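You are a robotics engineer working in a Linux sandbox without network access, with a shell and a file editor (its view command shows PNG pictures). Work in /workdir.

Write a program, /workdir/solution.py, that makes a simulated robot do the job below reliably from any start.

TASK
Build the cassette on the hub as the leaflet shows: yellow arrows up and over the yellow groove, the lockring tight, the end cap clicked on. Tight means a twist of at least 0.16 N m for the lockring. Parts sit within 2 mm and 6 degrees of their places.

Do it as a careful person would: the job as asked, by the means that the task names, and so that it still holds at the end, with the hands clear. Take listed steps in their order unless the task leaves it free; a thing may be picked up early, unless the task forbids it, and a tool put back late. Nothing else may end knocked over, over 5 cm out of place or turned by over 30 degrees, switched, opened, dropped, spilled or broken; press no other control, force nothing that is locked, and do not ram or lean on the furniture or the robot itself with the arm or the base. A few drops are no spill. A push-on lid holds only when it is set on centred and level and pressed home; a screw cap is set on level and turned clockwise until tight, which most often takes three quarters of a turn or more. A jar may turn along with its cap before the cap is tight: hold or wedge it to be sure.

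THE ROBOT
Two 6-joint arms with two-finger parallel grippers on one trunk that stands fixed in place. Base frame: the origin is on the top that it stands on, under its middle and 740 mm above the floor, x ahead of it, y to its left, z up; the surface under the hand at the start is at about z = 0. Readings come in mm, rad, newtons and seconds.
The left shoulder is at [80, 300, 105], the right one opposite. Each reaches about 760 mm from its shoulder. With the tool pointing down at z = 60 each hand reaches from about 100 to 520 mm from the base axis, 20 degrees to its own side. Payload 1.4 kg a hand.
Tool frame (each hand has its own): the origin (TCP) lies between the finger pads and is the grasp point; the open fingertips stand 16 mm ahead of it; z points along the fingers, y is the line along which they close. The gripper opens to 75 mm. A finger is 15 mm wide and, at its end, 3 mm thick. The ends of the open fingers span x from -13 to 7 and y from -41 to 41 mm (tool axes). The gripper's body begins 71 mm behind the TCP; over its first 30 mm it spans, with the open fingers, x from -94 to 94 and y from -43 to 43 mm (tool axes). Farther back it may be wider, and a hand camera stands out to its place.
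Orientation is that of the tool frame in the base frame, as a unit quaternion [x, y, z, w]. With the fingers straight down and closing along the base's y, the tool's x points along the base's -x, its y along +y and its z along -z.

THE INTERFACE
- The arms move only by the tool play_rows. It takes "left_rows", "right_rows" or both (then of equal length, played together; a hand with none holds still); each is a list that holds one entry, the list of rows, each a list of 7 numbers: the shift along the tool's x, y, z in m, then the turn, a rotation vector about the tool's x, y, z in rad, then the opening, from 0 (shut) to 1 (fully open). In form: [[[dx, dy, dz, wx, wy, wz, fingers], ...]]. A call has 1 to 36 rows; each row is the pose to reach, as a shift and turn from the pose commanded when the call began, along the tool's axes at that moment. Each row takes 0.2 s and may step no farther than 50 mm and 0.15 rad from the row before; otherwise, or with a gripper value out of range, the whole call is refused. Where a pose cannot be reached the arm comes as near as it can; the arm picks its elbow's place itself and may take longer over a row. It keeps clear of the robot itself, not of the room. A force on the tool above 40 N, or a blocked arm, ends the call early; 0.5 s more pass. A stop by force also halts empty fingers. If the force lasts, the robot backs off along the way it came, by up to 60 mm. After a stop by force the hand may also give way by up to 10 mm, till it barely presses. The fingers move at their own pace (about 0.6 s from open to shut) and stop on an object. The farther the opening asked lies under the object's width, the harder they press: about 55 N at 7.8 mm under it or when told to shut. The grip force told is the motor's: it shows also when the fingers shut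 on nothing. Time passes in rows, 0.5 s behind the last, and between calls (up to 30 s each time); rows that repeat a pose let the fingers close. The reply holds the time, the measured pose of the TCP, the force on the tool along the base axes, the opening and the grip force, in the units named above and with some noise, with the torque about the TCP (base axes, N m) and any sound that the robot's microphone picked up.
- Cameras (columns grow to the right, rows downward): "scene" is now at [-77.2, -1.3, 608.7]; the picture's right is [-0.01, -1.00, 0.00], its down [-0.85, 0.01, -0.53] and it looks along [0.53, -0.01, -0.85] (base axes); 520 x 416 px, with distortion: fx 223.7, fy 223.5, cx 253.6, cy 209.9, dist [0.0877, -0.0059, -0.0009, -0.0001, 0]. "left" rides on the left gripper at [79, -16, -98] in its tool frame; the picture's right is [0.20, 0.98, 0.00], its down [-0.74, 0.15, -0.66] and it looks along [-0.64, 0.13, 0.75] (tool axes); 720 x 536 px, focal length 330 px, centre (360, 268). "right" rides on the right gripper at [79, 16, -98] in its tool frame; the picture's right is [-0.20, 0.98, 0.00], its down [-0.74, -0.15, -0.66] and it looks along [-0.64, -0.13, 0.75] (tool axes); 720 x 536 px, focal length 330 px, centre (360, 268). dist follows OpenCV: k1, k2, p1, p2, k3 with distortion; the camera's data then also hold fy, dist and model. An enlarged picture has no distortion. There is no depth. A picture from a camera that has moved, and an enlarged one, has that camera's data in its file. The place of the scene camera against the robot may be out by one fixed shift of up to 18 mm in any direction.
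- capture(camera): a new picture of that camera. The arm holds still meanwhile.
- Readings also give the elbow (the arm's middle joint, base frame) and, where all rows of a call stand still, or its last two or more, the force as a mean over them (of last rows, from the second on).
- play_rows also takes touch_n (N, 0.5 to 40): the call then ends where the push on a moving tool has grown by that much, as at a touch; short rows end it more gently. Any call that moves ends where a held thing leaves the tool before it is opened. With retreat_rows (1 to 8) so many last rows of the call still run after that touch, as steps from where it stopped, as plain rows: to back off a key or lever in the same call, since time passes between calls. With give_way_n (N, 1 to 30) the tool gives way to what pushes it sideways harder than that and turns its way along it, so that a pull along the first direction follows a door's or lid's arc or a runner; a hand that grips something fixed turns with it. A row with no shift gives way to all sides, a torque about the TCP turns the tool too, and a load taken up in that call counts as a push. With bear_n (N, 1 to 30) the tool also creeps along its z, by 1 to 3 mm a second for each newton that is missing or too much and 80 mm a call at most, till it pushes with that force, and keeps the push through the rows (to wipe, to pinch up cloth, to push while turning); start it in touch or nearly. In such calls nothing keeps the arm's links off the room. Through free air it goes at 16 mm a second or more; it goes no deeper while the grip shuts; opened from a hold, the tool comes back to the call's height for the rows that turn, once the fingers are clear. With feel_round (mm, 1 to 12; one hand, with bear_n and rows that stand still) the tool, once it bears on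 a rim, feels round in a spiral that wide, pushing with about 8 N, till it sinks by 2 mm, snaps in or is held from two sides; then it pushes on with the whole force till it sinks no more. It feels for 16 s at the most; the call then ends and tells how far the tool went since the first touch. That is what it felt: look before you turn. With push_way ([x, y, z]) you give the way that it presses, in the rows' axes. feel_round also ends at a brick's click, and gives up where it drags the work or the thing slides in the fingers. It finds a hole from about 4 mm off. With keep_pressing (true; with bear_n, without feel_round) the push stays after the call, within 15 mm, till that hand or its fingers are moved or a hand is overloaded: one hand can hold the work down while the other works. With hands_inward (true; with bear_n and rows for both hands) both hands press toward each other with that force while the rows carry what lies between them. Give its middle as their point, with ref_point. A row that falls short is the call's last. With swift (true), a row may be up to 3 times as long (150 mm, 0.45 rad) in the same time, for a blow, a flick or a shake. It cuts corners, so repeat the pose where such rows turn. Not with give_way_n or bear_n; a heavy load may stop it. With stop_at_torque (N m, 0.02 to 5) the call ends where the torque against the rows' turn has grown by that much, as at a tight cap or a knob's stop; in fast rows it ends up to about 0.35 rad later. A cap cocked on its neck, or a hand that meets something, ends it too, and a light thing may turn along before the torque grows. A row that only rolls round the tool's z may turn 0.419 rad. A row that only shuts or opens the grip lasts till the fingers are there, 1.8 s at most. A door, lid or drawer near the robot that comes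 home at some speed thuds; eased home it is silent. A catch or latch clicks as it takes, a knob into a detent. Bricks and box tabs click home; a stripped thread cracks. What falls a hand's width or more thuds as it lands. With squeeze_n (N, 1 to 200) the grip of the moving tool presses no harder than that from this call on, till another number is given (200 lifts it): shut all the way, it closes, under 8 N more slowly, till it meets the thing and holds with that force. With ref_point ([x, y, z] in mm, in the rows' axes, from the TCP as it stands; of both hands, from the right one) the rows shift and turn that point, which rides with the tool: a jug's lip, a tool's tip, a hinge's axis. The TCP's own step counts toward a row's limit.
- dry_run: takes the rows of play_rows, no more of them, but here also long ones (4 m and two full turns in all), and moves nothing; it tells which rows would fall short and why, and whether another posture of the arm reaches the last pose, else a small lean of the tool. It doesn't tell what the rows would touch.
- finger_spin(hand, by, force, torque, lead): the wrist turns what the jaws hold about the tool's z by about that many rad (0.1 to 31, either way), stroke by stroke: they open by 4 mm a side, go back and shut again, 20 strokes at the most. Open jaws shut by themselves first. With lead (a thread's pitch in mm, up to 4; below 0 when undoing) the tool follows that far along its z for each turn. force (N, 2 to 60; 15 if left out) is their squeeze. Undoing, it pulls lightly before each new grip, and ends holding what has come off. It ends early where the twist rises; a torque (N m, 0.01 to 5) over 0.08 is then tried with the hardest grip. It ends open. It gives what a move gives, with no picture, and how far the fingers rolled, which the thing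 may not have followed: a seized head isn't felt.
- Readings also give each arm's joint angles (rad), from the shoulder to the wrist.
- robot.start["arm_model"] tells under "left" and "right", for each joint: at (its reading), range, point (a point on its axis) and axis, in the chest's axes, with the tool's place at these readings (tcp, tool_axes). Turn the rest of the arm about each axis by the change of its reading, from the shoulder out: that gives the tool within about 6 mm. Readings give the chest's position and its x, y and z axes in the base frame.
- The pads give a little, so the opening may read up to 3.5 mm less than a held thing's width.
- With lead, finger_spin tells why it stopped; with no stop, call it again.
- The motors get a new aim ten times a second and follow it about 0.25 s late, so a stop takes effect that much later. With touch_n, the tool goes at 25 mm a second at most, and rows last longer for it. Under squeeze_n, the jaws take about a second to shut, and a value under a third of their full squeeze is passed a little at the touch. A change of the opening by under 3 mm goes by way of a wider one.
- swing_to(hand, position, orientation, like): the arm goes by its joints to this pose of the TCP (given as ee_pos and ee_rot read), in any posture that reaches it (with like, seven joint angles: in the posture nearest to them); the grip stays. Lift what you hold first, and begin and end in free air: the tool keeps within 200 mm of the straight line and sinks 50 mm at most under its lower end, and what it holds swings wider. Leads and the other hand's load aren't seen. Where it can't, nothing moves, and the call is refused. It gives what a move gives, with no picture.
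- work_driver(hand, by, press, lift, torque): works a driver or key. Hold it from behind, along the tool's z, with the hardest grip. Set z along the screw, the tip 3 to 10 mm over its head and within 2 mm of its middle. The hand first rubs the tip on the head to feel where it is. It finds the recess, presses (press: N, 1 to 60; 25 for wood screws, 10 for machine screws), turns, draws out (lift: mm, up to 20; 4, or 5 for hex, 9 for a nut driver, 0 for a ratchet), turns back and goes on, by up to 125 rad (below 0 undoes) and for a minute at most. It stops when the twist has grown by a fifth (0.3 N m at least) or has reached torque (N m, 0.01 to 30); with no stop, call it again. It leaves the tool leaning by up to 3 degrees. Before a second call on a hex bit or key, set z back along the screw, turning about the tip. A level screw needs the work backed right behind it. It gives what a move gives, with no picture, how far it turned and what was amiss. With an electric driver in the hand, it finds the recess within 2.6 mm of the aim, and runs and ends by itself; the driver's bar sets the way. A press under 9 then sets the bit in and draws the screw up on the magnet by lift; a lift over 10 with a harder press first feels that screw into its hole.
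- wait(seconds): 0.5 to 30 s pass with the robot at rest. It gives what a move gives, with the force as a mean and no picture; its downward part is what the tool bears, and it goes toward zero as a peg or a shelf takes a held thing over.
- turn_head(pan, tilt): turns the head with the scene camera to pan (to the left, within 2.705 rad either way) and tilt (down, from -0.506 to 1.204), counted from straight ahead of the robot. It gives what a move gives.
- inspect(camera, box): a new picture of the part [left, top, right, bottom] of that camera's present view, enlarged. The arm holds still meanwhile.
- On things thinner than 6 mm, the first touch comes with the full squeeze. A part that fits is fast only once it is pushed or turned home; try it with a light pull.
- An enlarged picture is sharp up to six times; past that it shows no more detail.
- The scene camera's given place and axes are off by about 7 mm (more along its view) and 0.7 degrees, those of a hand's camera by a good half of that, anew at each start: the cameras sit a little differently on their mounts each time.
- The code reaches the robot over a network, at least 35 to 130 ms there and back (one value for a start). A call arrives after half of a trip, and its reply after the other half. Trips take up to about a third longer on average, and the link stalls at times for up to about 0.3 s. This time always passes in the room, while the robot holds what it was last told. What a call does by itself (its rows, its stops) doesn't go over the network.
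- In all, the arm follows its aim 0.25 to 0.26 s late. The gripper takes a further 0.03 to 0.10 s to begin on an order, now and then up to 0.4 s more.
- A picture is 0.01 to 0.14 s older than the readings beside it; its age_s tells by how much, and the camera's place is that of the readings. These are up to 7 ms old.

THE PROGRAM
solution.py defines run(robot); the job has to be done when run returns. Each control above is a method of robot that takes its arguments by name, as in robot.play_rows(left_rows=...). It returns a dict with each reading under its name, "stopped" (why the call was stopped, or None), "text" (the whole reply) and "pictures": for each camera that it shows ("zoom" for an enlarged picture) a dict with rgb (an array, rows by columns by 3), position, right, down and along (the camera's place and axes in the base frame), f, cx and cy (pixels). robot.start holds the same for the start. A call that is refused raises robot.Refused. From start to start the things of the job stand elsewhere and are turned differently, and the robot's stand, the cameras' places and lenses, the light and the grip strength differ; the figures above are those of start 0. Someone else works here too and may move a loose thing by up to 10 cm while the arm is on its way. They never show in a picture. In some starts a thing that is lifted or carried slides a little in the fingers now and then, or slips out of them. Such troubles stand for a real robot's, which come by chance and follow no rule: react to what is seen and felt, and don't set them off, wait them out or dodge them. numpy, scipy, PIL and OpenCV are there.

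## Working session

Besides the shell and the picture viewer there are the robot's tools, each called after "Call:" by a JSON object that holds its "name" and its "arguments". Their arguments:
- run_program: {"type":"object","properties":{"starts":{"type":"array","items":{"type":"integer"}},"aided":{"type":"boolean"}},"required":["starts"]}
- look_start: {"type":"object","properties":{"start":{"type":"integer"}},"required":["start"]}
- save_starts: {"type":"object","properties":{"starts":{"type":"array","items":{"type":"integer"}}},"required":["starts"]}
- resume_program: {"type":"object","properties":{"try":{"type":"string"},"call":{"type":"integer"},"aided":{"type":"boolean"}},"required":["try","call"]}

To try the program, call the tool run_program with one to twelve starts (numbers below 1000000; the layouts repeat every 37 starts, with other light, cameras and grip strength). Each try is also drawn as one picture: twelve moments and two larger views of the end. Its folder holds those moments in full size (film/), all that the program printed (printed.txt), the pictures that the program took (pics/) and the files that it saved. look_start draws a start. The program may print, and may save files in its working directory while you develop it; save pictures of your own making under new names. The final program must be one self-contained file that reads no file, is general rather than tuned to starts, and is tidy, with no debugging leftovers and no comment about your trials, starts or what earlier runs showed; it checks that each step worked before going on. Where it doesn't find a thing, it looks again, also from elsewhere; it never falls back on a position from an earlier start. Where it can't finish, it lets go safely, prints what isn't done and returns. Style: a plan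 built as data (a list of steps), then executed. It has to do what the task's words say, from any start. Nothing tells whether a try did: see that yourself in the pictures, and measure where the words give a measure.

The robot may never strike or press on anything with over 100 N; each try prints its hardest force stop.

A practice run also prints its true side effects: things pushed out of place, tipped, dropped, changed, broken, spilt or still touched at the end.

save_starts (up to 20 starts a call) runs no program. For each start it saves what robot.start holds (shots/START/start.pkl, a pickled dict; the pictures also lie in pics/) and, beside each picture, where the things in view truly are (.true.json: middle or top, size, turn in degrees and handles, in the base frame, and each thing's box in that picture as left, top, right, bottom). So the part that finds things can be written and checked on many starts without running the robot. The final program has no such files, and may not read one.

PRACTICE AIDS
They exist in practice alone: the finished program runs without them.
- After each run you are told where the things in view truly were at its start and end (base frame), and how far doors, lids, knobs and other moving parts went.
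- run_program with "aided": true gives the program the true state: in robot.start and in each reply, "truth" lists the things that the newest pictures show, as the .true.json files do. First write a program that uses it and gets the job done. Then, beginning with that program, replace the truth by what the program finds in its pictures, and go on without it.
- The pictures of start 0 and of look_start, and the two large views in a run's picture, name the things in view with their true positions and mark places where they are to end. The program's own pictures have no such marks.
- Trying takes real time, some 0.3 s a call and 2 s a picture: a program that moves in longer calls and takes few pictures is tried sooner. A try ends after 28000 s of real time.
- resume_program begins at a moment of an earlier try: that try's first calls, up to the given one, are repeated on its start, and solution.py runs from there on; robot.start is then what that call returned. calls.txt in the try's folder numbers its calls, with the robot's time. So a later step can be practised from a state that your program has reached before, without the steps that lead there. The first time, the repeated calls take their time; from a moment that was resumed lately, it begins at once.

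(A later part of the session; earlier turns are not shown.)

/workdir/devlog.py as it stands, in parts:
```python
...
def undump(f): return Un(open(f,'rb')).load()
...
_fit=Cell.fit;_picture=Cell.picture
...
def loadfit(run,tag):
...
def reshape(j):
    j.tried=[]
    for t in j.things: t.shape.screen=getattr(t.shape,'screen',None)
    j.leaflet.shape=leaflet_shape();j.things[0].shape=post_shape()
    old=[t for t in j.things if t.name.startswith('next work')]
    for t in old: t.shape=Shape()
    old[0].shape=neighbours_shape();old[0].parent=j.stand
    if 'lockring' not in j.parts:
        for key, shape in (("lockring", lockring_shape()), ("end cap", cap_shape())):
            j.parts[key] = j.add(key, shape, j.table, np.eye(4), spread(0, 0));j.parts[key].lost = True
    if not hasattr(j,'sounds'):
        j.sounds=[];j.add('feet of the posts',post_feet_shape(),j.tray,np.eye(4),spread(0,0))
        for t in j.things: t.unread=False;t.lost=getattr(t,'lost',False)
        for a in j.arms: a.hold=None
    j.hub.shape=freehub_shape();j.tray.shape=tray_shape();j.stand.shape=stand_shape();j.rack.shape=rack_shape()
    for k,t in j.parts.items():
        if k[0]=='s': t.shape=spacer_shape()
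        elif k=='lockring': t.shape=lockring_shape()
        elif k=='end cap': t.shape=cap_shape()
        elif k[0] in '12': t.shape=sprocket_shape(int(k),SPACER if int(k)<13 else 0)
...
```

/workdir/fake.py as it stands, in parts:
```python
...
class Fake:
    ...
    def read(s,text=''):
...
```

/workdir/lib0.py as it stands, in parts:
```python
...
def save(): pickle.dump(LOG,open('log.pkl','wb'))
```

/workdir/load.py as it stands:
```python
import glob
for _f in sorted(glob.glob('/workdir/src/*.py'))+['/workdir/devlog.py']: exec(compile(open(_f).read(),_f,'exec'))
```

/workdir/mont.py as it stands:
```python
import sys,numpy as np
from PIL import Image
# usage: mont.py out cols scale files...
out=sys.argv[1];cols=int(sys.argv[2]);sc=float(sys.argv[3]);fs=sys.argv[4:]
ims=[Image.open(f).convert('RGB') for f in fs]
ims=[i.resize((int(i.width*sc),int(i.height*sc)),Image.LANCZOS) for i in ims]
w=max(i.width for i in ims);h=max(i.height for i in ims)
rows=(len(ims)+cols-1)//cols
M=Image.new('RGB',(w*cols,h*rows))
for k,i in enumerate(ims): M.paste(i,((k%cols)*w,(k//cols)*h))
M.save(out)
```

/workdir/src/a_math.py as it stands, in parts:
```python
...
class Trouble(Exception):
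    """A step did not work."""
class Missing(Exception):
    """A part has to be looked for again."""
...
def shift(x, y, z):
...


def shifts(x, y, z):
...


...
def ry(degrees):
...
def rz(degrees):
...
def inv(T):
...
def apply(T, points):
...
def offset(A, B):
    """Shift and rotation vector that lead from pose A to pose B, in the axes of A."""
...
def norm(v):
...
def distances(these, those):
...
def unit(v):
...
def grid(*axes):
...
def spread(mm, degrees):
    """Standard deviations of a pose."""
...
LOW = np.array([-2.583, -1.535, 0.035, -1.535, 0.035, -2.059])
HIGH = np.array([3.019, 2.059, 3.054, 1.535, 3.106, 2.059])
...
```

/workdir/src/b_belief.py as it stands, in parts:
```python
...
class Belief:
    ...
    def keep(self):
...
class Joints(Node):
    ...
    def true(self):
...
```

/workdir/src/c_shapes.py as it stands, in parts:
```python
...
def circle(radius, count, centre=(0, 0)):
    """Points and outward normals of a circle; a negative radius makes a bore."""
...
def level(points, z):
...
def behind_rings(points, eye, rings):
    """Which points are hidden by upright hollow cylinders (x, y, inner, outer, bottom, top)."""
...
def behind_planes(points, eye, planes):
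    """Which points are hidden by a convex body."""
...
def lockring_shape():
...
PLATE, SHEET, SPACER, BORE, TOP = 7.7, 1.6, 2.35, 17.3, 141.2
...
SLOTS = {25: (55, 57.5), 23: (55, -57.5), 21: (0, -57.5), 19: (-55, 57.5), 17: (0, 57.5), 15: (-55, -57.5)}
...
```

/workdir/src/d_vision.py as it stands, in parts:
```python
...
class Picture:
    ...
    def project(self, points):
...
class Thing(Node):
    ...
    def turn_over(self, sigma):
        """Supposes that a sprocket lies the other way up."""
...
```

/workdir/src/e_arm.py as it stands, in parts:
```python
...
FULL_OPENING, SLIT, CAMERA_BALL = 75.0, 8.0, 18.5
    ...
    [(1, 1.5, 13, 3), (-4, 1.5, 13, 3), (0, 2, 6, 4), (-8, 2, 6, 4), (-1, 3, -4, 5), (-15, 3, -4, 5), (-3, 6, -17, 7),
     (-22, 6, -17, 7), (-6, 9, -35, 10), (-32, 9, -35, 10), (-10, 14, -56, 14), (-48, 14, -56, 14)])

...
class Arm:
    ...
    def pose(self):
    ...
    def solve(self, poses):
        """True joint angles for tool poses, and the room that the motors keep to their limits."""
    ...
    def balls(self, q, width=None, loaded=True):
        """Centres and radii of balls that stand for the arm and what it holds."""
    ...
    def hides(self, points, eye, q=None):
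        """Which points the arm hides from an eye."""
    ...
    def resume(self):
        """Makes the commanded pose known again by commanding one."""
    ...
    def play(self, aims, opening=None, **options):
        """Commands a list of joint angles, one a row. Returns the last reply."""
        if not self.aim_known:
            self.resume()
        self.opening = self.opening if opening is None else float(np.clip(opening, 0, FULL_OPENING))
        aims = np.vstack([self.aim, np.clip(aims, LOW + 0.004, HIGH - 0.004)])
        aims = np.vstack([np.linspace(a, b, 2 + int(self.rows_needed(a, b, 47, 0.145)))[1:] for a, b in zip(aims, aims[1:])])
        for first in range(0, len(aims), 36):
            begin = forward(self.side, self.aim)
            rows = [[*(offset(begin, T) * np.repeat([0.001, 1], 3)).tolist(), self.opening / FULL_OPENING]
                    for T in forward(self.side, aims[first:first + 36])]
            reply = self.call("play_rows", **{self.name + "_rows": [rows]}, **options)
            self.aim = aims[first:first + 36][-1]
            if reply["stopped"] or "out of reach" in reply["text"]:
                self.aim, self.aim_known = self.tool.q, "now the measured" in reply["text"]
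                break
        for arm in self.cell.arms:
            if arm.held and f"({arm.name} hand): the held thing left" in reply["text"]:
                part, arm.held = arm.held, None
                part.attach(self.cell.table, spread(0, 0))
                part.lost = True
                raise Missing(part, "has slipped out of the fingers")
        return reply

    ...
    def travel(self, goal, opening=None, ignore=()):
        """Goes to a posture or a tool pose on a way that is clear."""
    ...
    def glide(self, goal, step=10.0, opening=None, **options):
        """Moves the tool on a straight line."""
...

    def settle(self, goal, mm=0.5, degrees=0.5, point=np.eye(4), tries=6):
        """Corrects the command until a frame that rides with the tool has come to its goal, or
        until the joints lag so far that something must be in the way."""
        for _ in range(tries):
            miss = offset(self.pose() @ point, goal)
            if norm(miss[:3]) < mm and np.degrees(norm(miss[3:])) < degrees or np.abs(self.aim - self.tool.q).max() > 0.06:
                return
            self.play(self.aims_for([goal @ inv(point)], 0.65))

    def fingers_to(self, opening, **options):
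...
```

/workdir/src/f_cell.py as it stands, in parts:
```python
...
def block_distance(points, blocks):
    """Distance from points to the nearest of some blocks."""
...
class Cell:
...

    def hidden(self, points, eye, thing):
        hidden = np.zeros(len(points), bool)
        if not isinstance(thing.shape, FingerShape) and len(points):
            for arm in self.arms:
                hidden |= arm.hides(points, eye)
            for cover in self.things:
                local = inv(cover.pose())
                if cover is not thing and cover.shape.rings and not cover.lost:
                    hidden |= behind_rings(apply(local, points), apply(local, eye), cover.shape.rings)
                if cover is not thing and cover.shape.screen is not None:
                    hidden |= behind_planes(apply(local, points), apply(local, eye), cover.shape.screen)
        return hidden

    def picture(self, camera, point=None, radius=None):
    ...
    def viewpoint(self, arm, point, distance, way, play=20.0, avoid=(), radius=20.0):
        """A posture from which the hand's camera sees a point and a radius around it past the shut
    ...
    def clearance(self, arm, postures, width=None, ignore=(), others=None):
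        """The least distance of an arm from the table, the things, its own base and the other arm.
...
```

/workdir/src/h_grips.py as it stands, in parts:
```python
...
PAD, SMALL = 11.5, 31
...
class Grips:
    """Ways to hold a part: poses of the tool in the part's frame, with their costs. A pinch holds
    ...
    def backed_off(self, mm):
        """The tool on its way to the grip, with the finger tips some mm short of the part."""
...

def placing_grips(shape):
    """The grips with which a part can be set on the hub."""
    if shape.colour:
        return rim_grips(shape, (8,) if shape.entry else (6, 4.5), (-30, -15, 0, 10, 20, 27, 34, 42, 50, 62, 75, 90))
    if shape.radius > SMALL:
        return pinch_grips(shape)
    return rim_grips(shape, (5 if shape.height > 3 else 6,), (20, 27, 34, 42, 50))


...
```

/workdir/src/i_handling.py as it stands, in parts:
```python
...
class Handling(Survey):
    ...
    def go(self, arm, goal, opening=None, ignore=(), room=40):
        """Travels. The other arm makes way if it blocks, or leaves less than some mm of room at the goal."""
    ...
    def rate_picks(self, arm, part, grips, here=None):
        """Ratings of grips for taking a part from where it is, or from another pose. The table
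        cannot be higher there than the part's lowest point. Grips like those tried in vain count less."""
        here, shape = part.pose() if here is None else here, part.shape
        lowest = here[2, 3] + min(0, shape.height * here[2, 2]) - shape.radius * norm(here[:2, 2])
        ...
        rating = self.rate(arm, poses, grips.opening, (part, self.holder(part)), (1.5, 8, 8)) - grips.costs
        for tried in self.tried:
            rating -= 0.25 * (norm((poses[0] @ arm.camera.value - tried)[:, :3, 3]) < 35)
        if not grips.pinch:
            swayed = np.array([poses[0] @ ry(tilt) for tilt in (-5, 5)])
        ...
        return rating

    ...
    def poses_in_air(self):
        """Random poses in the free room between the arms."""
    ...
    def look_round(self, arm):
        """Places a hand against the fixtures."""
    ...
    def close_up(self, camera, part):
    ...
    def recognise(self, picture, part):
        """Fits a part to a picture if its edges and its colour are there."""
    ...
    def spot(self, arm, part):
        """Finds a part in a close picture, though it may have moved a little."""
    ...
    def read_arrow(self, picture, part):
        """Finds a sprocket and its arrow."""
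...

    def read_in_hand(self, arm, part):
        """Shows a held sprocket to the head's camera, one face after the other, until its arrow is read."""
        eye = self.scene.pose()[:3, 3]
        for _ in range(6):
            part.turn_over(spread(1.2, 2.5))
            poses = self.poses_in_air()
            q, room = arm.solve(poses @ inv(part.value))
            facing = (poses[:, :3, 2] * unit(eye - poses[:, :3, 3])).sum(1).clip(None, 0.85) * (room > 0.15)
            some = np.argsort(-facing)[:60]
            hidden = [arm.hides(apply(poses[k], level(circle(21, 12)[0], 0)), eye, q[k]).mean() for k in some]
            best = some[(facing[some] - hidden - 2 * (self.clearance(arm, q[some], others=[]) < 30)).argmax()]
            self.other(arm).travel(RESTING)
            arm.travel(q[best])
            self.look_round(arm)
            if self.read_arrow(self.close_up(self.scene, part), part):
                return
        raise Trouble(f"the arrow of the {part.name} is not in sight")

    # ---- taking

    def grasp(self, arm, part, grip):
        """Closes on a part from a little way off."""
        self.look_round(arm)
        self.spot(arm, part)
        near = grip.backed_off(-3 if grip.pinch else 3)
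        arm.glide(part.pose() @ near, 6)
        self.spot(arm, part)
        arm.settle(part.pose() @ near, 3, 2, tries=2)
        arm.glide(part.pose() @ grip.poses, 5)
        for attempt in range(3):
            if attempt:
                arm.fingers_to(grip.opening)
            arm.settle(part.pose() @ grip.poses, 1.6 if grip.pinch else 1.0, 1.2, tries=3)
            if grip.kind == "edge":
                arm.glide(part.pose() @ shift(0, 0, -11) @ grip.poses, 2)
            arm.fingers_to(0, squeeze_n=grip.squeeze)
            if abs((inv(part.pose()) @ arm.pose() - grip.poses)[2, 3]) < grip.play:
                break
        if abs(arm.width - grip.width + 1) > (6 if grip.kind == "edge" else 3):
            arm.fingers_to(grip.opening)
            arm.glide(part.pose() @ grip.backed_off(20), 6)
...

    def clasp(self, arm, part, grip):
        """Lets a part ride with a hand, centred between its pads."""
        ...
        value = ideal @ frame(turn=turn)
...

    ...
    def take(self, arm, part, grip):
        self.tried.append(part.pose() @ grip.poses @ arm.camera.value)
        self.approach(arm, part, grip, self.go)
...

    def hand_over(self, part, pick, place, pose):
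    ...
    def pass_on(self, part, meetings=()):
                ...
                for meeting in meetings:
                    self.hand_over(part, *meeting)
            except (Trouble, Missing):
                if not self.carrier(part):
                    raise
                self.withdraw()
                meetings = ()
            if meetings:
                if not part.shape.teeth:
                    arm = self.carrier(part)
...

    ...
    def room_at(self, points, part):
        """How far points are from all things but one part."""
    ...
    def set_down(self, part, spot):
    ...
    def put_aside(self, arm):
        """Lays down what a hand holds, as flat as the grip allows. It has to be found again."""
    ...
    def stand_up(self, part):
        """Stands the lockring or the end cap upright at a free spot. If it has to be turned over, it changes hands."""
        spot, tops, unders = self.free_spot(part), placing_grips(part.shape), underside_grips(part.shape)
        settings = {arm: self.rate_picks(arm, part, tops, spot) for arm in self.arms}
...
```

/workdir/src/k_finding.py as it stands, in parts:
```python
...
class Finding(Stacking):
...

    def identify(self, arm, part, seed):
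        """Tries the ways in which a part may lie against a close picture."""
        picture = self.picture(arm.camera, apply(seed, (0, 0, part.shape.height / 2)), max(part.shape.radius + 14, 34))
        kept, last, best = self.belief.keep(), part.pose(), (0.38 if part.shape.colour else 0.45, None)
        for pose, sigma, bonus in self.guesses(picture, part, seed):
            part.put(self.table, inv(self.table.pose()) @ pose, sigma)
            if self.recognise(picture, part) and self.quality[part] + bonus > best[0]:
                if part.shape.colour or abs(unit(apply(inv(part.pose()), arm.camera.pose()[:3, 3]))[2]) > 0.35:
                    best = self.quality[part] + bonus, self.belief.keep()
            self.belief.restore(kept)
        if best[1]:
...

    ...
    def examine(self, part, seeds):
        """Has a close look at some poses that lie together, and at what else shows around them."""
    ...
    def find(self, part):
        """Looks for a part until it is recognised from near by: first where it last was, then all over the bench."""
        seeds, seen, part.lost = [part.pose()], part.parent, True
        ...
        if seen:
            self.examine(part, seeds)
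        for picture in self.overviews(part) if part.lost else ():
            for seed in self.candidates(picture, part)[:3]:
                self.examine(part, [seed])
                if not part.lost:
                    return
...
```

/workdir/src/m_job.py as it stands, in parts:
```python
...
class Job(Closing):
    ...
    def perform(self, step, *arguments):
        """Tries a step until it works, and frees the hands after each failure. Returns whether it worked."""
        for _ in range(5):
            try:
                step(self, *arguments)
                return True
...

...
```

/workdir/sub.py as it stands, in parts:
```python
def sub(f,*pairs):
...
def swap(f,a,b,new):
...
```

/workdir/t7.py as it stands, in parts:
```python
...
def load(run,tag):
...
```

View /tmp/m.png

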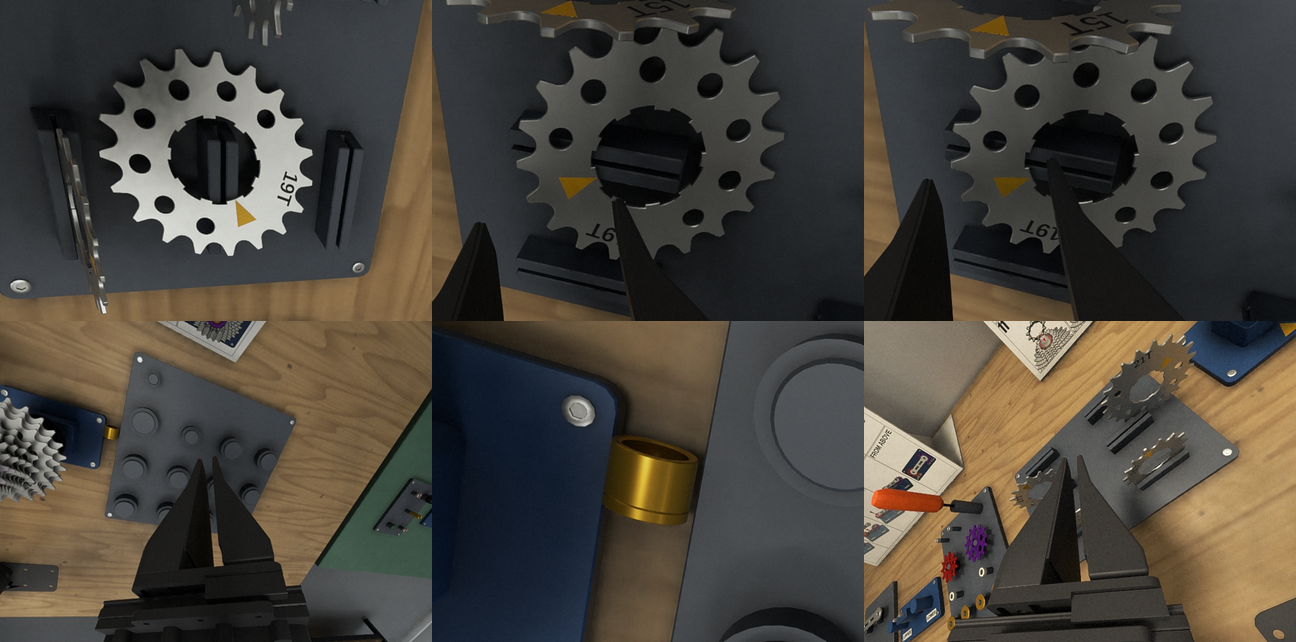

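```bash
cd /workdir && python - <<'E'
import pickle,numpy as np
exec(open('load.py').read())
L=pickle.load(open('runs/031_start65/calls.pkl','rb'))
for c in L:
    if c[0] in (1096,1097,1120,1121,1122): print(c[0],c[1],np.degrees(c[3]['right_joint angles']).round(),c[3]['right_ee_pos'],c[3]['text'][:150])
j=undump('runs/031_start65/ck1107.pkl');a=j.right;q=a.tool.true()
c,r,l=a.balls(q);d=distances(c[l>3],c[l<2])-r[l>3,None]-r[l<2];i,k=np.unravel_index(d.argmin(),d.shape);print(d.min(),c[l>3][i],r[l>3][i],c[l<2][k],r[l<2][k],j.clearance(a,q[None]))
print(np.c_[c,r,l][:27].round())
print(np.degrees(LOW),np.degrees(HIGH))
E
awk '$1>=1120 && $1<=1124' runs/031_start65/dev.txt | cut -c1-200; sed -n '/^def post_shape/,/^def /p' src/c_shapes.py; sed -n 1,45p src/g_survey.py
```

```text
1096 play_rows [-109.  -18.    0.  133.   71.   89.   18.] [38.2, -416.0, 71.4] clock: 1877.2
left_ee_pos: [233.5, 416.6, 295.7]
left_ee_rot: [-0.252, 0.851, 0.131, 0.442]
left_contact_force: [0.4, 0.4, 0.8]
left_wrist_torque: [0.
1097 swing_to [-109.  -18.    0.  133.   71.   89.   18.] [38.7, -416.1, 71.5] clock: 1878.0
left_ee_pos: [233.5, 416.6, 295.7]
left_ee_rot: [-0.252, 0.851, 0.131, 0.442]
left_contact_force: [0.8, 0.4, 0.6]
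left_wrist_torque: [0.
1120 play_rows [-106.  -19.    0.  134.   71.   90.   18.] [39.7, -415.6, 70.8] clock: 1897.6
left_ee_pos: [233.5, 416.5, 295.7]
left_ee_rot: [-0.252, 0.851, 0.131, 0.442]
left_contact_force: [-0.5, 0.1, 0.7]
left_wrist_torque: [-
1121 swing_to [-107.  -19.    0.  134.   71.   90.   18.] [39.5, -415.7, 70.8] clock: 1898.8
left_ee_pos: [233.5, 416.5, 295.7]
left_ee_rot: [-0.252, 0.851, 0.131, 0.442]
left_contact_force: [1.2, 0.1, -1.0]
left_wrist_torque: [0
1122 play_rows [  7. -36.   0. 146.  62.  63. -72.] [190.4, -245.3, 51.4] clock: 1906.6
left_ee_pos: [233.5, 416.5, 295.7]
left_ee_rot: [-0.252, 0.851, 0.131, 0.442]
left_contact_force: [-0.4, -0.2, -0.4]
left_wrist_torque: 
27.155386670091872 [  95.92 -372.81  183.78] 18.5 [  58.92 -302.6   157.32] 38.0 [35.93]
[[  60. -300.   35.   50.    0.]
 [  53. -319.  105.   48.    0.]
 [  80. -240.  356.   48.    1.]
 [   1. -474.  304.   42.    2.]
 [  -6. -495.  272.   36.    3.]
 [ -12. -513.  225.   38.    3.]
 [   4. -466.  231.   36.    4.]
 [   5. -463.  201.   32.    4.]
 [   6. -460.  177.   31.    6.]
 [  59. -303.  157.   38.    1.]
 [  64. -288.  205.   38.    1.]
 [  69. -273.  252.   38.    1.]
 [  74. -258.  300.   38.    1.]
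 [  68. -277.  402.   36.    2.]
 [  55. -315.  382.   36.    2.]
 [  42. -354.  363.   36.    2.]
 [  29. -392.  343.   36.    2.]
 [  16. -431.  324.   36.    2.]
 [   6. -418.  152.   19.    6.]
 [  26. -433.  151.   19.    6.]
 [  45. -449.  150.   19.    6.]
 [ -12. -441.  148.   19.    6.]
 [   7. -457.  147.   19.    6.]
 [  27. -472.  146.   19.    6.]
 [ -31. -464.  145.   19.    6.]
 [ -12. -480.  144.   19.    6.]
 [   8. -495.  143.   19.    6.]]
[-147.99  -87.95    2.01  -87.95    2.01 -117.97] [172.98 117.97 174.98  87.95 177.96 117.97]
1120   text: right hand out of reach, approached as far as the arm can: row 1 (row 1: the arm would meet the robot's body; short by 6.0 mm and 0.052 rad)
1120    play r 18 lag [153.63 -19.36  12.74  -9.81  21.95  45.34] F [-3.1 -0.3  0.6] w 32.2 g 0.6  
1120 TROUBLE click_on the right arm was stopped on its way ['thread_on', 'pick_up', 'fetch', 'take', 'approach', 'go', 'travel']
1120 WITHDRAW after the right arm was stopped on its way ['perform', 'click_on', 'thread_on', 'pick_up', 'fetch', 'take', 'approach', 'go', 'travel']
1120 >> withdraw t 1897.6
1120 >> lies_on_hub end cap t 1897.6
1120 << lies_on_hub False
1120 >> take right end cap  t 1897.6
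1122    play r 36 lag [ 0.31 -0.    0.17  0.07 -0.05  0.22] F [-0.2 -0.5  0.3] w 32.2 g 0.0  
1123 fit ['rightx1.0'] OK hub q0.49 d2.4/0.5 rack q0.61 d1.9/0.5 t0.3
1124 fit ['rightx4.7'] OK end cap q0.58 d1.7/0.3 t0.2
def post_shape():
    """The pole that carries the head; it leans back."""
    return Shape().block(0, 110, 48).block(110, 250, 32, (-12, 0)).block(250, 450, 45, (-50, 0)).block(450, 700, 65, (-85, 0))


def neighbours_shape():


# -------------------------------------------------------------------------------------- survey

PARKED = np.array([-1.9, 0.15, 1.35, 0.85, 1.57, 0])
RESTING = np.array([-0.6, -0.7, 1.8, 1.1, 1.57, 0])
ON_TRAY = {"14": ((-24, 35), 148), "13": ((-96, 105), 171), "12": ((-24, -105), 194), "11": ((-96, -35), 217)}
SPACER_POSTS = [(-24, 105), (48, 105), (-96, 35), (-24, -35), (48, -35), (-96, -105), (48, -105)]


class Survey(Cell):
    """Finds the fixtures and calibrates the arms on them."""

    def __init__(self, robot):
        super().__init__(robot)
        self.stand, self.tray = self.fixture("hub", stand_shape()), self.fixture("tray", tray_shape())
        self.rack, self.leaflet = self.fixture("rack", rack_shape()), self.fixture("leaflet", leaflet_shape(), LEAN - 90)
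        self.hub = self.add("freehub", freehub_shape(), self.stand, shift(0, 0, TOP), spread(0.3, (0.05, 0.05, 0.3)))
        self.fixtures, self.parts = [self.stand, self.hub, self.tray, self.rack], {}
        self.add("feet of the posts", post_feet_shape(), self.tray, np.eye(4), spread(0, 0))
        self.add("next work places", neighbours_shape(), self.stand, np.eye(4), spread(0, 0))
        self.expect_parts()

    def fixture(self, name, shape, tilt=0.0):
        return self.add(name, shape, Node(self.belief, self.table, np.eye(4), spread(0, 0)), ry(tilt), spread(0, 0))

    def expect_parts(self):
        """Expects the sprockets and the spacers in their holders; the other parts may lie anywhere."""
        for teeth, (x, y) in SLOTS.items():
            shape = sprocket_shape(teeth)
            place = shift(x + SHEET / 2, y, 8.2 + shape.radius) @ ry(-90)
            self.parts[str(teeth)] = self.add(f"{teeth}-tooth sprocket", shape, self.rack, place, spread((0.5, 1, 0.7), (0.3, 1, 2)))
        lying = spread((0.7, 0.7, 0.1), (0.1, 0.1, 3))
        for key, (post, yaw) in ON_TRAY.items():
            shape = sprocket_shape(int(key), SPACER if int(key) < 13 else 0)
            self.parts[key] = self.add(f"{key}-tooth sprocket", shape, self.tray, shift(*post, 24) @ rz(yaw), lying)
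        for k, post in enumerate(SPACER_POSTS, 1):
            self.parts[f"s{k}"] = self.add(f"spacer {k}", spacer_shape(), self.tray, shift(*post, 24), lying * [1, 1, 1, 1, 1, 0])
        for key, shape in (("lockring", lockring_shape()), ("end cap", cap_shape())):
            self.parts[key] = self.add(key, shape, None, np.eye(4), spread(0, 0))
            self.parts[key].lost = True

    def open_view(self):
        """Lifts both hands, calibrates their cameras on the fingers and turns the arms aside."""
        for arm in self.arms:
```

```bash
cd /workdir && cat > t19.py <<'E'
exec(open('load.py').read())
for run,tag in (('031_start48','0673'),('031_start48','0704'),('031_start46','0058'),('031_start60','0060')):
    try: j,pics,th,least=loadfit(run,tag)
    except Exception as e: print(e);continue
    a=j.right;q=a.tool.true();c,r,l=a.balls(q);T=a.pose();print(run,tag,'tcp',T[:3,3],'z',T[:3,2],'x',T[:3,0],'w',a.width)
    res=[]
    for t in j.things:
        if t.shape.bulk and not t.lost and t is not th[0]:
            d=block_distance(apply(inv(t.pose()),c),np.array(t.shape.bulk))-r;k=d.argmin();res.append((d[k].round(1),t.name,apply(inv(T),c[k]).round(),r[k]))
    for x in sorted(res,key=lambda x:x[0])[:3]: print('  ',x)
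E
python t19.py;  python mont.py /tmp/m.png 2 1 runs/031_start48/raw/0670.png runs/031_start48/raw/0701.png; grep -n "CHECK\|=====" runs/031_start48/dev.txt | tail -8; ls runs/031_start48/film
```

```text
031_start48 0673 tcp [372.82 -91.4   43.49] z [-0.29  0.58 -0.76] x [-0.35  0.68  0.65] w 19.0
   (np.float64(12.7), 'tray', array([-32., -18., -35.]), np.float64(10.0))
   (np.float64(20.6), 'hub', array([ 1., 11., 13.]), np.float64(3.0))
   (np.float64(34.2), '12-tooth sprocket', array([ 76.,  15., -95.]), np.float64(18.5))
031_start48 0704 tcp [376.34 -91.46  41.31] z [-0.27  0.56 -0.78] x [-0.37  0.69  0.63] w 19.0
   (np.float64(10.4), 'tray', array([-22., -16., -17.]), np.float64(7.0))
   (np.float64(18.5), 'hub', array([ -4., -11.,  13.]), np.float64(3.0))
   (np.float64(32.2), '12-tooth sprocket', array([ 76.,  15., -95.]), np.float64(18.5))
031_start46 0058 tcp [407.38   1.43  41.14] z [ 0.44  0.13 -0.89] x [-0.84 -0.29 -0.45] w 31.9
   (np.float64(3.4), 'freehub', array([-14., -25., -82.]), np.float64(19.0))
   (np.float64(6.2), 'hub', array([-10., -30., -56.]), np.float64(14.0))
   (np.float64(45.2), '23-tooth sprocket', array([-32.,  25., -35.]), np.float64(10.0))
[Errno 2] No such file or directory: '/workdir/runs/031_start60/fit/0060.pkl'
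1028:648 CHECKPOINT
1029:648 ===== mount 11 t 996.7
1346:806 CHECKPOINT
1347:806 ===== screw_on lockring t 1293.7
1660:1051 CHECKPOINT
1661:1051 ===== click_on end cap t 1654.2
1703:1084 CHECKPOINT
1704:1084 ===== stand_clear t 1693.2
00_0s.png
01_45s.png
02_114s.png
03_181s.png
04_254s.png
05_406s.png
06_564s.png
07_870s.png
08_1018s.png
09_1201s.png
10_1486s.png
11_1702s.png
```

```bash
cd /workdir && cat > t20.py <<'E'
exec(open('load.py').read())
ims=[]
for run,tag in (('031_start60','0760'),('031_start60','0752'),('031_start60','0791'),('031_start60','0799')):
    j,pics,th,least=loadfit(run,tag);p=pics[0];_fit(j,pics,th);a=j.right;T=a.pose();im=cv2.resize(p.rgb,None,fx=1.5,fy=1.5);im=np.uint8(255*(im/255)**0.55)
    print(tag,unit(apply(inv(T),p.camera.pose()[:3,3])))
    c,r,l=a.balls(a.tool.true(),loaded=False)
    for cc,rr,ll in zip(c,r,l):
        if ll==6 and rr<20:
            u=p.project(cc[None])[0]*1.5;d=apply(inv(p.camera.pose()),cc)[2];cv2.circle(im,(int(u[0]),int(u[1])),int(1.5*rr*p.focal/d),(0,255,0),1)
    ims.append(im)
Image.fromarray(np.vstack([np.hstack(ims[:2]),np.hstack(ims[2:])])).save('/tmp/m.png')
E
python t20.py
```

```text
0760 [-0.44  0.87  0.23]
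0752 [-0.92 -0.32  0.23]
0791 [-0.93  0.31  0.21]
0799 [-0.58  0.75  0.32]
```

View /tmp/m.png

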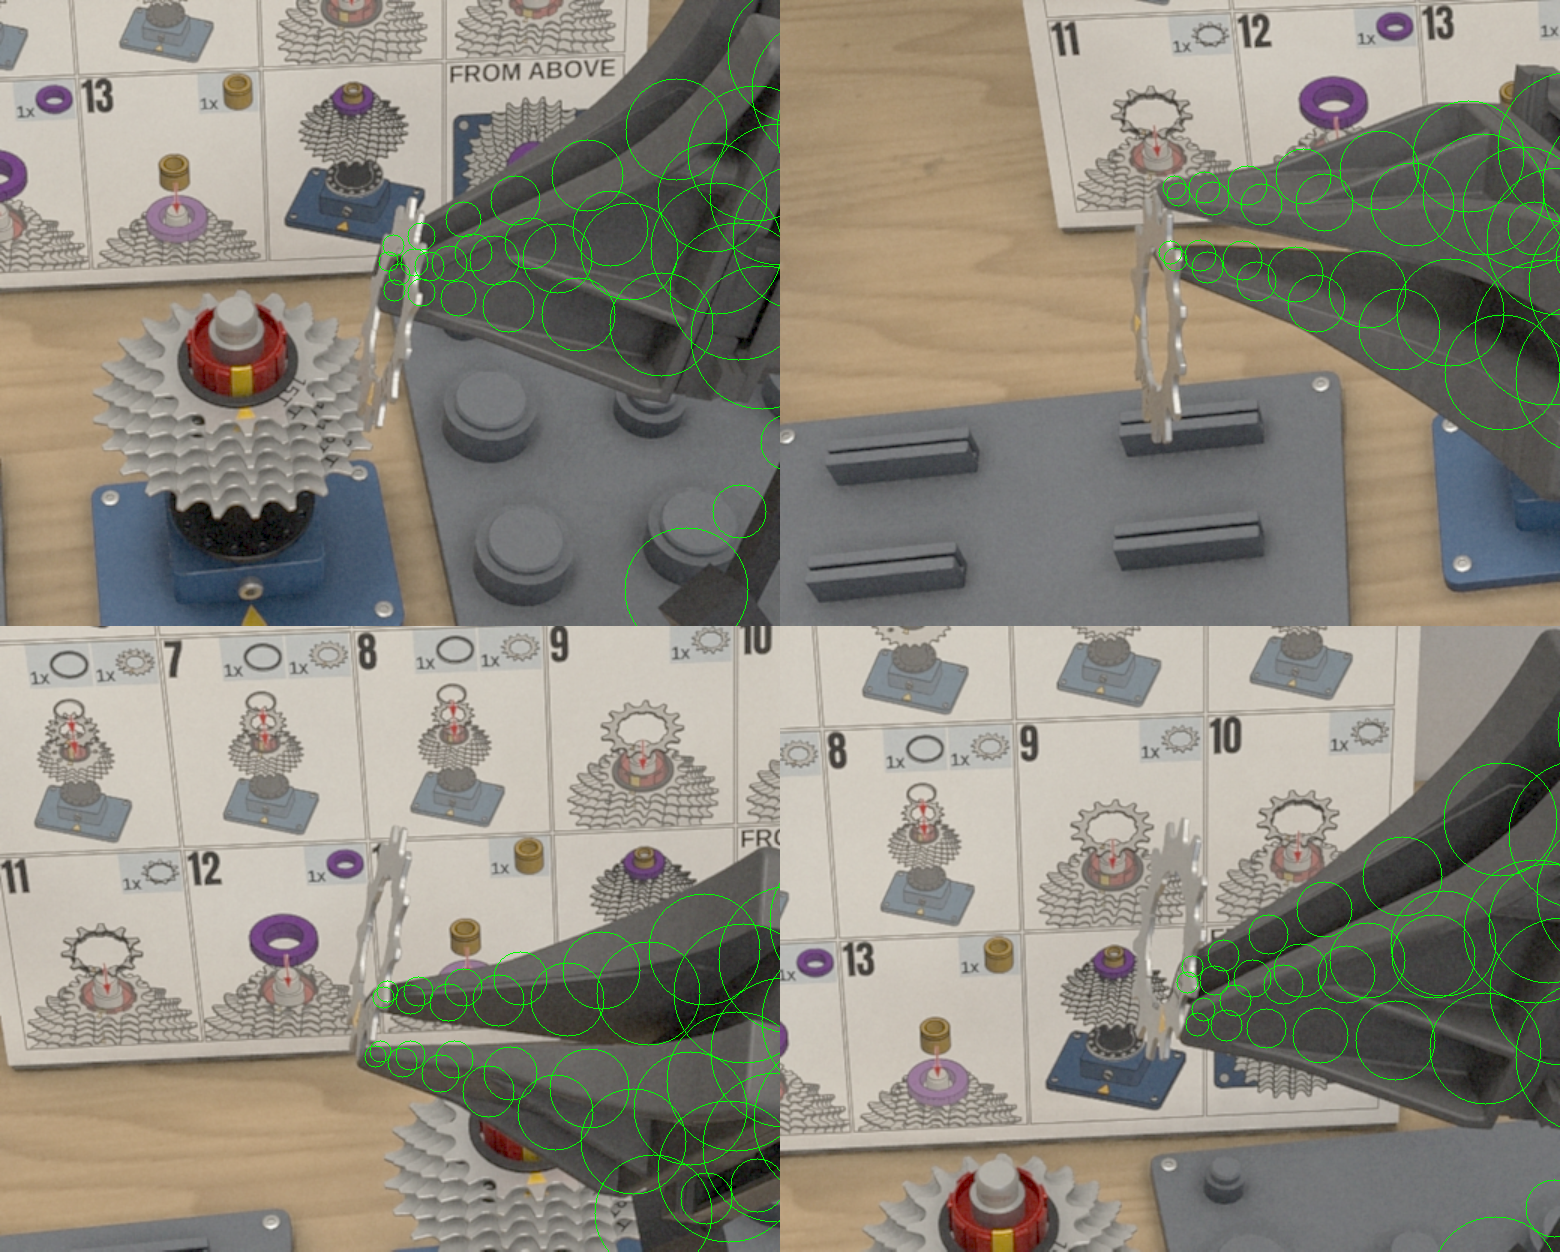

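```bash
cd /workdir && cat > /tmp/e.py <<'E'
exec(open('sub.py').read())
sub('src/e_arm.py','''     (-22, 6, -17, 7), (-6, 9, -35, 10), (-32, 9, -35, 10), (-10, 14, -56, 14), (-48, 14, -56, 14)])''',
'''     (-23, 6, -17, 7), (-6, 9, -35, 10), (-25, 9, -35, 10), (-41, 9, -35, 10), (-10, 14, -56, 14), (-36, 14, -56, 14),
     (-61, 14, -56, 14)])''',
'''                self.aim, self.aim_known = self.tool.q, "now the measured" in reply["text"]
''','''                self.aim = self.tool.q
                self.aim_known = "now the measured" in reply["text"] and "passed its limit" not in reply["text"]
''',
'''            if norm(miss[:3]) < mm and np.degrees(norm(miss[3:])) < degrees or np.abs(self.aim - self.tool.q).max() > 0.06:
''','''            if norm(miss[:3]) < mm and np.degrees(norm(miss[3:])) < degrees or self.lag() > 3.4:
''',
'''    def settle(self, goal''','''    def lag(self):
        """By how many degrees the joints trail their commands at the most."""
        return np.degrees(np.abs(self.aim - self.tool.q).max())

    def settle(self, goal''')
sub('src/f_cell.py','''    def hidden(self, points, eye, thing):
        hidden = np.zeros(len(points), bool)
        if not isinstance(thing.shape, FingerShape) and len(points):
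            for arm in self.arms:
                hidden |= arm.hides(points, eye)
            for cover in self.things:
                local = inv(cover.pose())
                if cover is not thing and cover.shape.rings and not cover.lost:
                    hidden |= behind_rings(apply(local, points), apply(local, eye), cover.shape.rings)
                if cover is not thing and cover.shape.screen is not None:
                    hidden |= behind_planes(apply(local, points), apply(local, eye), cover.shape.screen)
        return hidden
''','''    def behind_things(self, points, eye, but):
        hidden = np.zeros(len(points), bool)
        for cover in self.things:
            local = inv(cover.pose())
            if cover is not but and cover.shape.rings and not cover.lost:
                hidden |= behind_rings(apply(local, points), apply(local, eye), cover.shape.rings)
            if cover is not but and cover.shape.screen is not None:
                hidden |= behind_planes(apply(local, points), apply(local, eye), cover.shape.screen)
        return hidden

    def hidden(self, points, eye, thing):
        """Which points of a thing are hidden from an eye by the arms or the other things."""
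        if isinstance(thing.shape, FingerShape) or not len(points):
            return np.zeros(len(points), bool)
        return self.behind_things(points, eye, thing) | self.right.hides(points, eye) | self.left.hides(points, eye)
''')
sub('src/i_handling.py','''        cannot be higher there than the part's lowest point. Grips like those tried in vain count less."""''',
'''        cannot be higher there than the part's lowest point. Grips count less if they are like those
        tried in vain, leave the hand no room to sway, or leave its camera no sight of a loose part."""''',
'''        for tried in self.tried:
            rating -= 0.25 * (norm((poses[0] @ arm.camera.value - tried)[:, :3, 3]) < 35)
''','''        eyes = (poses[0] @ arm.camera.value)[:, :3, 3]
        for tried in self.tried:
            rating -= 0.25 * (norm(eyes - tried) < 35)
        if not self.holder(part):
            rating -= 0.4 * self.behind_things(eyes, apply(here, (0, 0, shape.height / 2)), part)
''',
'''        self.tried.append(part.pose() @ grip.poses @ arm.camera.value)''','''        self.tried.append((part.pose() @ grip.poses @ arm.camera.value)[:3, 3])''')
swap('src/i_handling.py','    def read_in_hand','    def clasp','''    def read_in_hand(self, arm, part):
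        """Shows a held sprocket to the other hand's camera, one face after the other, until its arrow is read."""
        other, eye = self.other(arm), np.array([300, 330 * arm.side, 430])
        for _ in range(6):
            part.turn_over(spread(1.2, 2.5))
            poses = self.poses_in_air()
            q, room = arm.solve(poses @ inv(part.value))
            facing = (poses[:, :3, 2] * unit(eye - poses[:, :3, 3])).sum(1).clip(None, 0.85) * (room > 0.15)
            some = np.argsort(-facing)[:60]
            hidden = [arm.hides(apply(poses[k], level(circle(21, 12)[0], 0)), eye, q[k]).mean() for k in some]
            best = some[(facing[some] - hidden - 2 * (self.clearance(arm, q[some], others=[]) < 30)).argmax()]
            self.go(arm, q[best])
            self.look_round(arm)
            self.spot(arm, part)
            way = part.pose()[:3, 2] + unit(eye - part.pose()[:3, 3])
            other.travel(self.viewpoint(other, part.pose()[:3, 3], 200, way), SLIT)
            self.look_round(other)
            if self.read_arrow(self.close_up(other.camera, part), part):
                return
        raise Trouble(f"the arrow of the {part.name} is not in sight")

    # ---- taking

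    def mind_lag(self, arm, degrees):
        """Eases off and gives up if a hand that should be free presses on something."""
        if arm.lag() > degrees or not arm.aim_known:
            arm.resume()
            raise Trouble(f"something is in the way of the {arm.name} hand")

    def grasp(self, arm, part, grip):
        """Closes on a part from a little way off."""
        planned, near = part.pose(), grip.backed_off(-3 if grip.pinch else 3)
        self.look_round(arm)
        self.spot(arm, part)
        if (np.abs(offset(planned, part.pose())) > spread(8, 6)).any() and np.isinf(self.rate_picks(arm, part, grip[None])[0]):
            raise Trouble(f"the {part.name} needs another grip")
        arm.glide(part.pose() @ near, 6)
        self.spot(arm, part)
        arm.settle(part.pose() @ near, 3, 2, tries=2)
        self.mind_lag(arm, 2.4)
        arm.glide(part.pose() @ grip.poses, 5)
        for attempt in range(3):
            if attempt:
                arm.fingers_to(grip.opening)
            arm.settle(part.pose() @ grip.poses, 1.6 if grip.pinch else 1.0, 1.2, tries=3)
            self.mind_lag(arm, 3.2)
            if grip.kind == "edge":
                arm.glide(part.pose() @ shift(0, 0, -11) @ grip.poses, 2)
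            arm.fingers_to(0, squeeze_n=grip.squeeze)
            if abs((inv(part.pose()) @ arm.pose() - grip.poses)[2, 3]) < grip.play:
                break
        if abs(arm.width - grip.width + 1) > (min(6, 0.6 * grip.width) if grip.kind == "edge" else 3):
            arm.fingers_to(grip.opening)
            arm.glide(part.pose() @ grip.backed_off(20), 6)
            raise Missing(part)

''')
sub('src/i_handling.py','''                self.hand_over(part, *meeting)
                return self.set_down(part, spot)
        raise Missing(part, "is out of reach")''','''                self.hand_over(part, *meeting)
                return self.set_down(part, spot)
        ends = end_grips(part.shape)
        picks, arm = max(((self.rate_picks(arm, part, ends), arm) for arm in self.arms), key=lambda offer: offer[0].max())
        if np.isfinite(picks.max()):
            self.take(arm, part, ends[picks.argmax()])
            self.put_aside(arm)
        raise Missing(part, "cannot be stood up where it lay")''',
'''        """Stands the lockring or the end cap upright at a free spot. If it has to be turned over, it changes hands."""''',
'''        """Stands the lockring or the end cap upright at a free spot. If it has to be turned over, it
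        changes hands. If there is only room to take it by its ends, it is laid at the free spot for the next try."""''')
sub('src/h_grips.py','''def placing_grips(shape):''','''def end_grips(shape):
    """Grips on both ends of a part that lies on its side."""
    turn, roll, short = grid(np.arange(0, 360, 10), [-90, 90], (0, 3)).T
    poses = rz(turn) @ shifts(short, 0, shape.height / 2) @ ry(-90) @ rz(roll) @ shift(0.8, 0, -PAD)
    return Grips("rim", poses, short / 10, roll + short, shape.radius + 5, shape.height)


def placing_grips(shape):''')
sub('src/k_finding.py','''    def identify(self, arm, part, seed):''','''    def oddness(self, part):
        """A penalty for a pose in which a part cannot rest: sunk into the table or a plate, or leaning on nothing."""
        rims = apply(part.pose(), np.vstack([level(circle(outer, 24)[0], z) for *_, outer, bottom, top in part.shape.rings
                                             for z in (bottom, top)]))
        gaps = [block_distance(apply(inv(plate.pose()), rims), np.array(plate.shape.bulk[:1]) + (0, 0, -20, 0, 0, 20, 0))
                for plate in (self.stand, self.tray, self.rack)]
        sunk = -min(np.min(gaps), rims[:, 2].min() - self.table.pose()[2, 3])
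        leaning = 0.15 < abs(part.pose()[2, 2]) < 0.99
        return 0.04 * np.clip(sunk - 2, 0, 5) + 0.25 * (leaning and self.room_at(rims, part).min() > 4)

    def identify(self, arm, part, seed):''',
'''            if self.recognise(picture, part) and self.quality[part] + bonus > best[0]:
                if part.shape.colour or abs(unit(apply(inv(part.pose()), arm.camera.pose()[:3, 3]))[2]) > 0.35:
                    best = self.quality[part] + bonus, self.belief.keep()
''','''            if self.recognise(picture, part) and self.quality[part] + bonus > (0.38 if part.shape.colour else 0.45):
                score = self.quality[part] + bonus - self.oddness(part)
                if score > best[0] and (part.shape.colour or abs(unit(apply(inv(part.pose()), arm.camera.pose()[:3, 3]))[2]) > 0.35):
                    best = score, self.belief.keep()
''',
'''self.belief.keep(), part.pose(), (0.38 if part.shape.colour else 0.45, None)''','''self.belief.keep(), part.pose(), (0, None)''',
'''        """Looks for a part until it is recognised from near by: first where it last was, then all over the bench."""''',
'''        """Looks for a part until it is recognised from near by: where it last was, in its holder, all over the bench."""''',
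'''            self.examine(part, seeds)
        for picture''','''            self.examine(part, seeds)
        if part.lost and part in self.homes:
            holder, place = self.homes[part]
            self.examine(part, [holder.pose() @ place])
        for picture''')
sub('src/g_survey.py','''        for key, shape in (("lockring", lockring_shape())''','''        self.homes = {part: (part.parent, part.value) for part in self.parts.values()}
        for key, shape in (("lockring", lockring_shape())''')
sub('src/m_job.py','for _ in range(5):\n            try:\n                step','for _ in range(7):\n            try:\n                step')
sub('devlog.py','    j.tried=[]\n','''    j.tried=[]
    if not hasattr(j,'homes'):
        j.homes={j.parts[str(t)]:(j.rack,shift(x + SHEET / 2, y, 8.2 + j.parts[str(t)].shape.radius) @ ry(-90)) for t,(x,y) in SLOTS.items()}
''')
E
python /tmp/e.py && cat sub.py && cat t6.py | head -30 && sed -n '/^class Node/,/^class Joints/p' src/b_belief.py; sed -n '/^class Thing/,$p' src/b_belief.py
```

```text
def sub(f,*pairs):
    s=open(f).read()
    for a,b in zip(pairs[::2],pairs[1::2]):
        assert s.count(a)==1,(f,a,s.count(a));s=s.replace(a,b)
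    open(f,'w').write(s)
def swap(f,a,b,new):
    s=open(f).read();i=s.index(a);k=s.index(b,i) if b else len(s);open(f,'w').write(s[:i]+new+s[k:])
exec(open('load.py').read())
import re
LOGF=open('/tmp/t6.txt','w');Cell.fit=_fit
def cases(runs):
  for run in runs:
    L=open(f'runs/{run}/dev.txt').read().split('\n')
    for i,l in enumerate(L):
        if '>> identify' in l:
            m=next((x for x in L[i+1:i+4] if ' fit ' in x),None)
            if m: yield run,'%04d'%int(m.split()[0])
if __name__=='__main__':
  ims=[]
  for run,tag in cases(sys.argv[2:]):
    j,pics,th,least=loadfit(run,tag);j.__class__=Job;part=th[0];p=pics[0]
    if part.name!='end cap': continue
    for t in j.things: t.lost=getattr(t,'lost',False)
    reshape(j)
    seed=shift(*part.pose()[:3,3]);kept=j.belief.keep();qs=[]
    for pose,sigma,b in j.guesses(p,part,seed):
        part.put(j.table,inv(j.table.pose())@pose,sigma);ok=j.recognise(p,part);qs.append((j.quality[part]+b if ok else 0,part.pose(),overlay(p,[part],j.hidden) if ok else p.rgb));j.belief.restore(kept)
    o=np.argsort([-q[0] for q in qs]);best=qs[o[0]]
    other=next((qs[k] for k in o if qs[k][1][:3,2]@best[1][:3,2]<0.7),None)
    s='%s %s %s up%.2f dn%.2f best%.2f'%(run[9:],tag,part.name[:4],qs[0][0],qs[1][0],best[0]);print(len(ims),s,best[1][:3,3].round(),best[1][:3,2],'next %.2f'%other[0],other[1][:3,2],flush=True)
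    im=cv2.resize(np.ascontiguousarray(best[2][68:468,160:560]),(260,260),interpolation=cv2.INTER_AREA);cv2.putText(im,str(len(ims)),(3,18),0,.6,(255,255,255),2);ims.append(im)
  ims+=[ims[0]*0]*(-len(ims)%6);Image.fromarray(np.vstack([np.hstack(ims[k:k+6]) for k in range(0,len(ims),6)])).save(sys.argv[1])
class Node:
    """A frame whose pose in its parent's frame is estimated."""

    def __init__(self, belief, parent, value, sigma):
        self.belief, self.parent, self.value = belief, parent, value
        self.rows = belief.enrol(self, sigma)

    def pose(self):
        return self.parent.pose() @ self.value if self.parent else self.value

    def motion(self):
        """How the frame moves in the base frame with each of the errors."""
        law = self.parent.motion() if self.parent else np.zeros((6, len(self.belief.cover)))
        law[:, self.rows] += adjoint(self.pose())
        return law

    def against(self, other):
        """How the frame moves against another one with each of the errors, in its own axes."""
        return adjoint(inv(self.pose())) @ (self.motion() - other.motion())

    def doubt(self, other):
        law = self.against(other)
        return np.sqrt(np.abs(np.diag(law @ self.belief.cover @ law.T)))

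    def nudge(self, step):
        if step.any():
            self.value = self.value @ frame(step[:3], step[3:])

    def attach(self, parent, noise):
        """Lets the frame ride with another one from now on."""
        self.belief.carry(self.rows, self.against(parent), noise)
        self.parent, self.value = parent, inv(parent.pose()) @ self.pose()

    def loosen(self, noise):
        self.attach(self.parent, noise)

    def put(self, parent, value, sigma):
        self.belief.carry(self.rows, np.zeros((6, len(self.belief.cover))), sigma)
        self.parent, self.value = parent, value


class Joints(Node):
```

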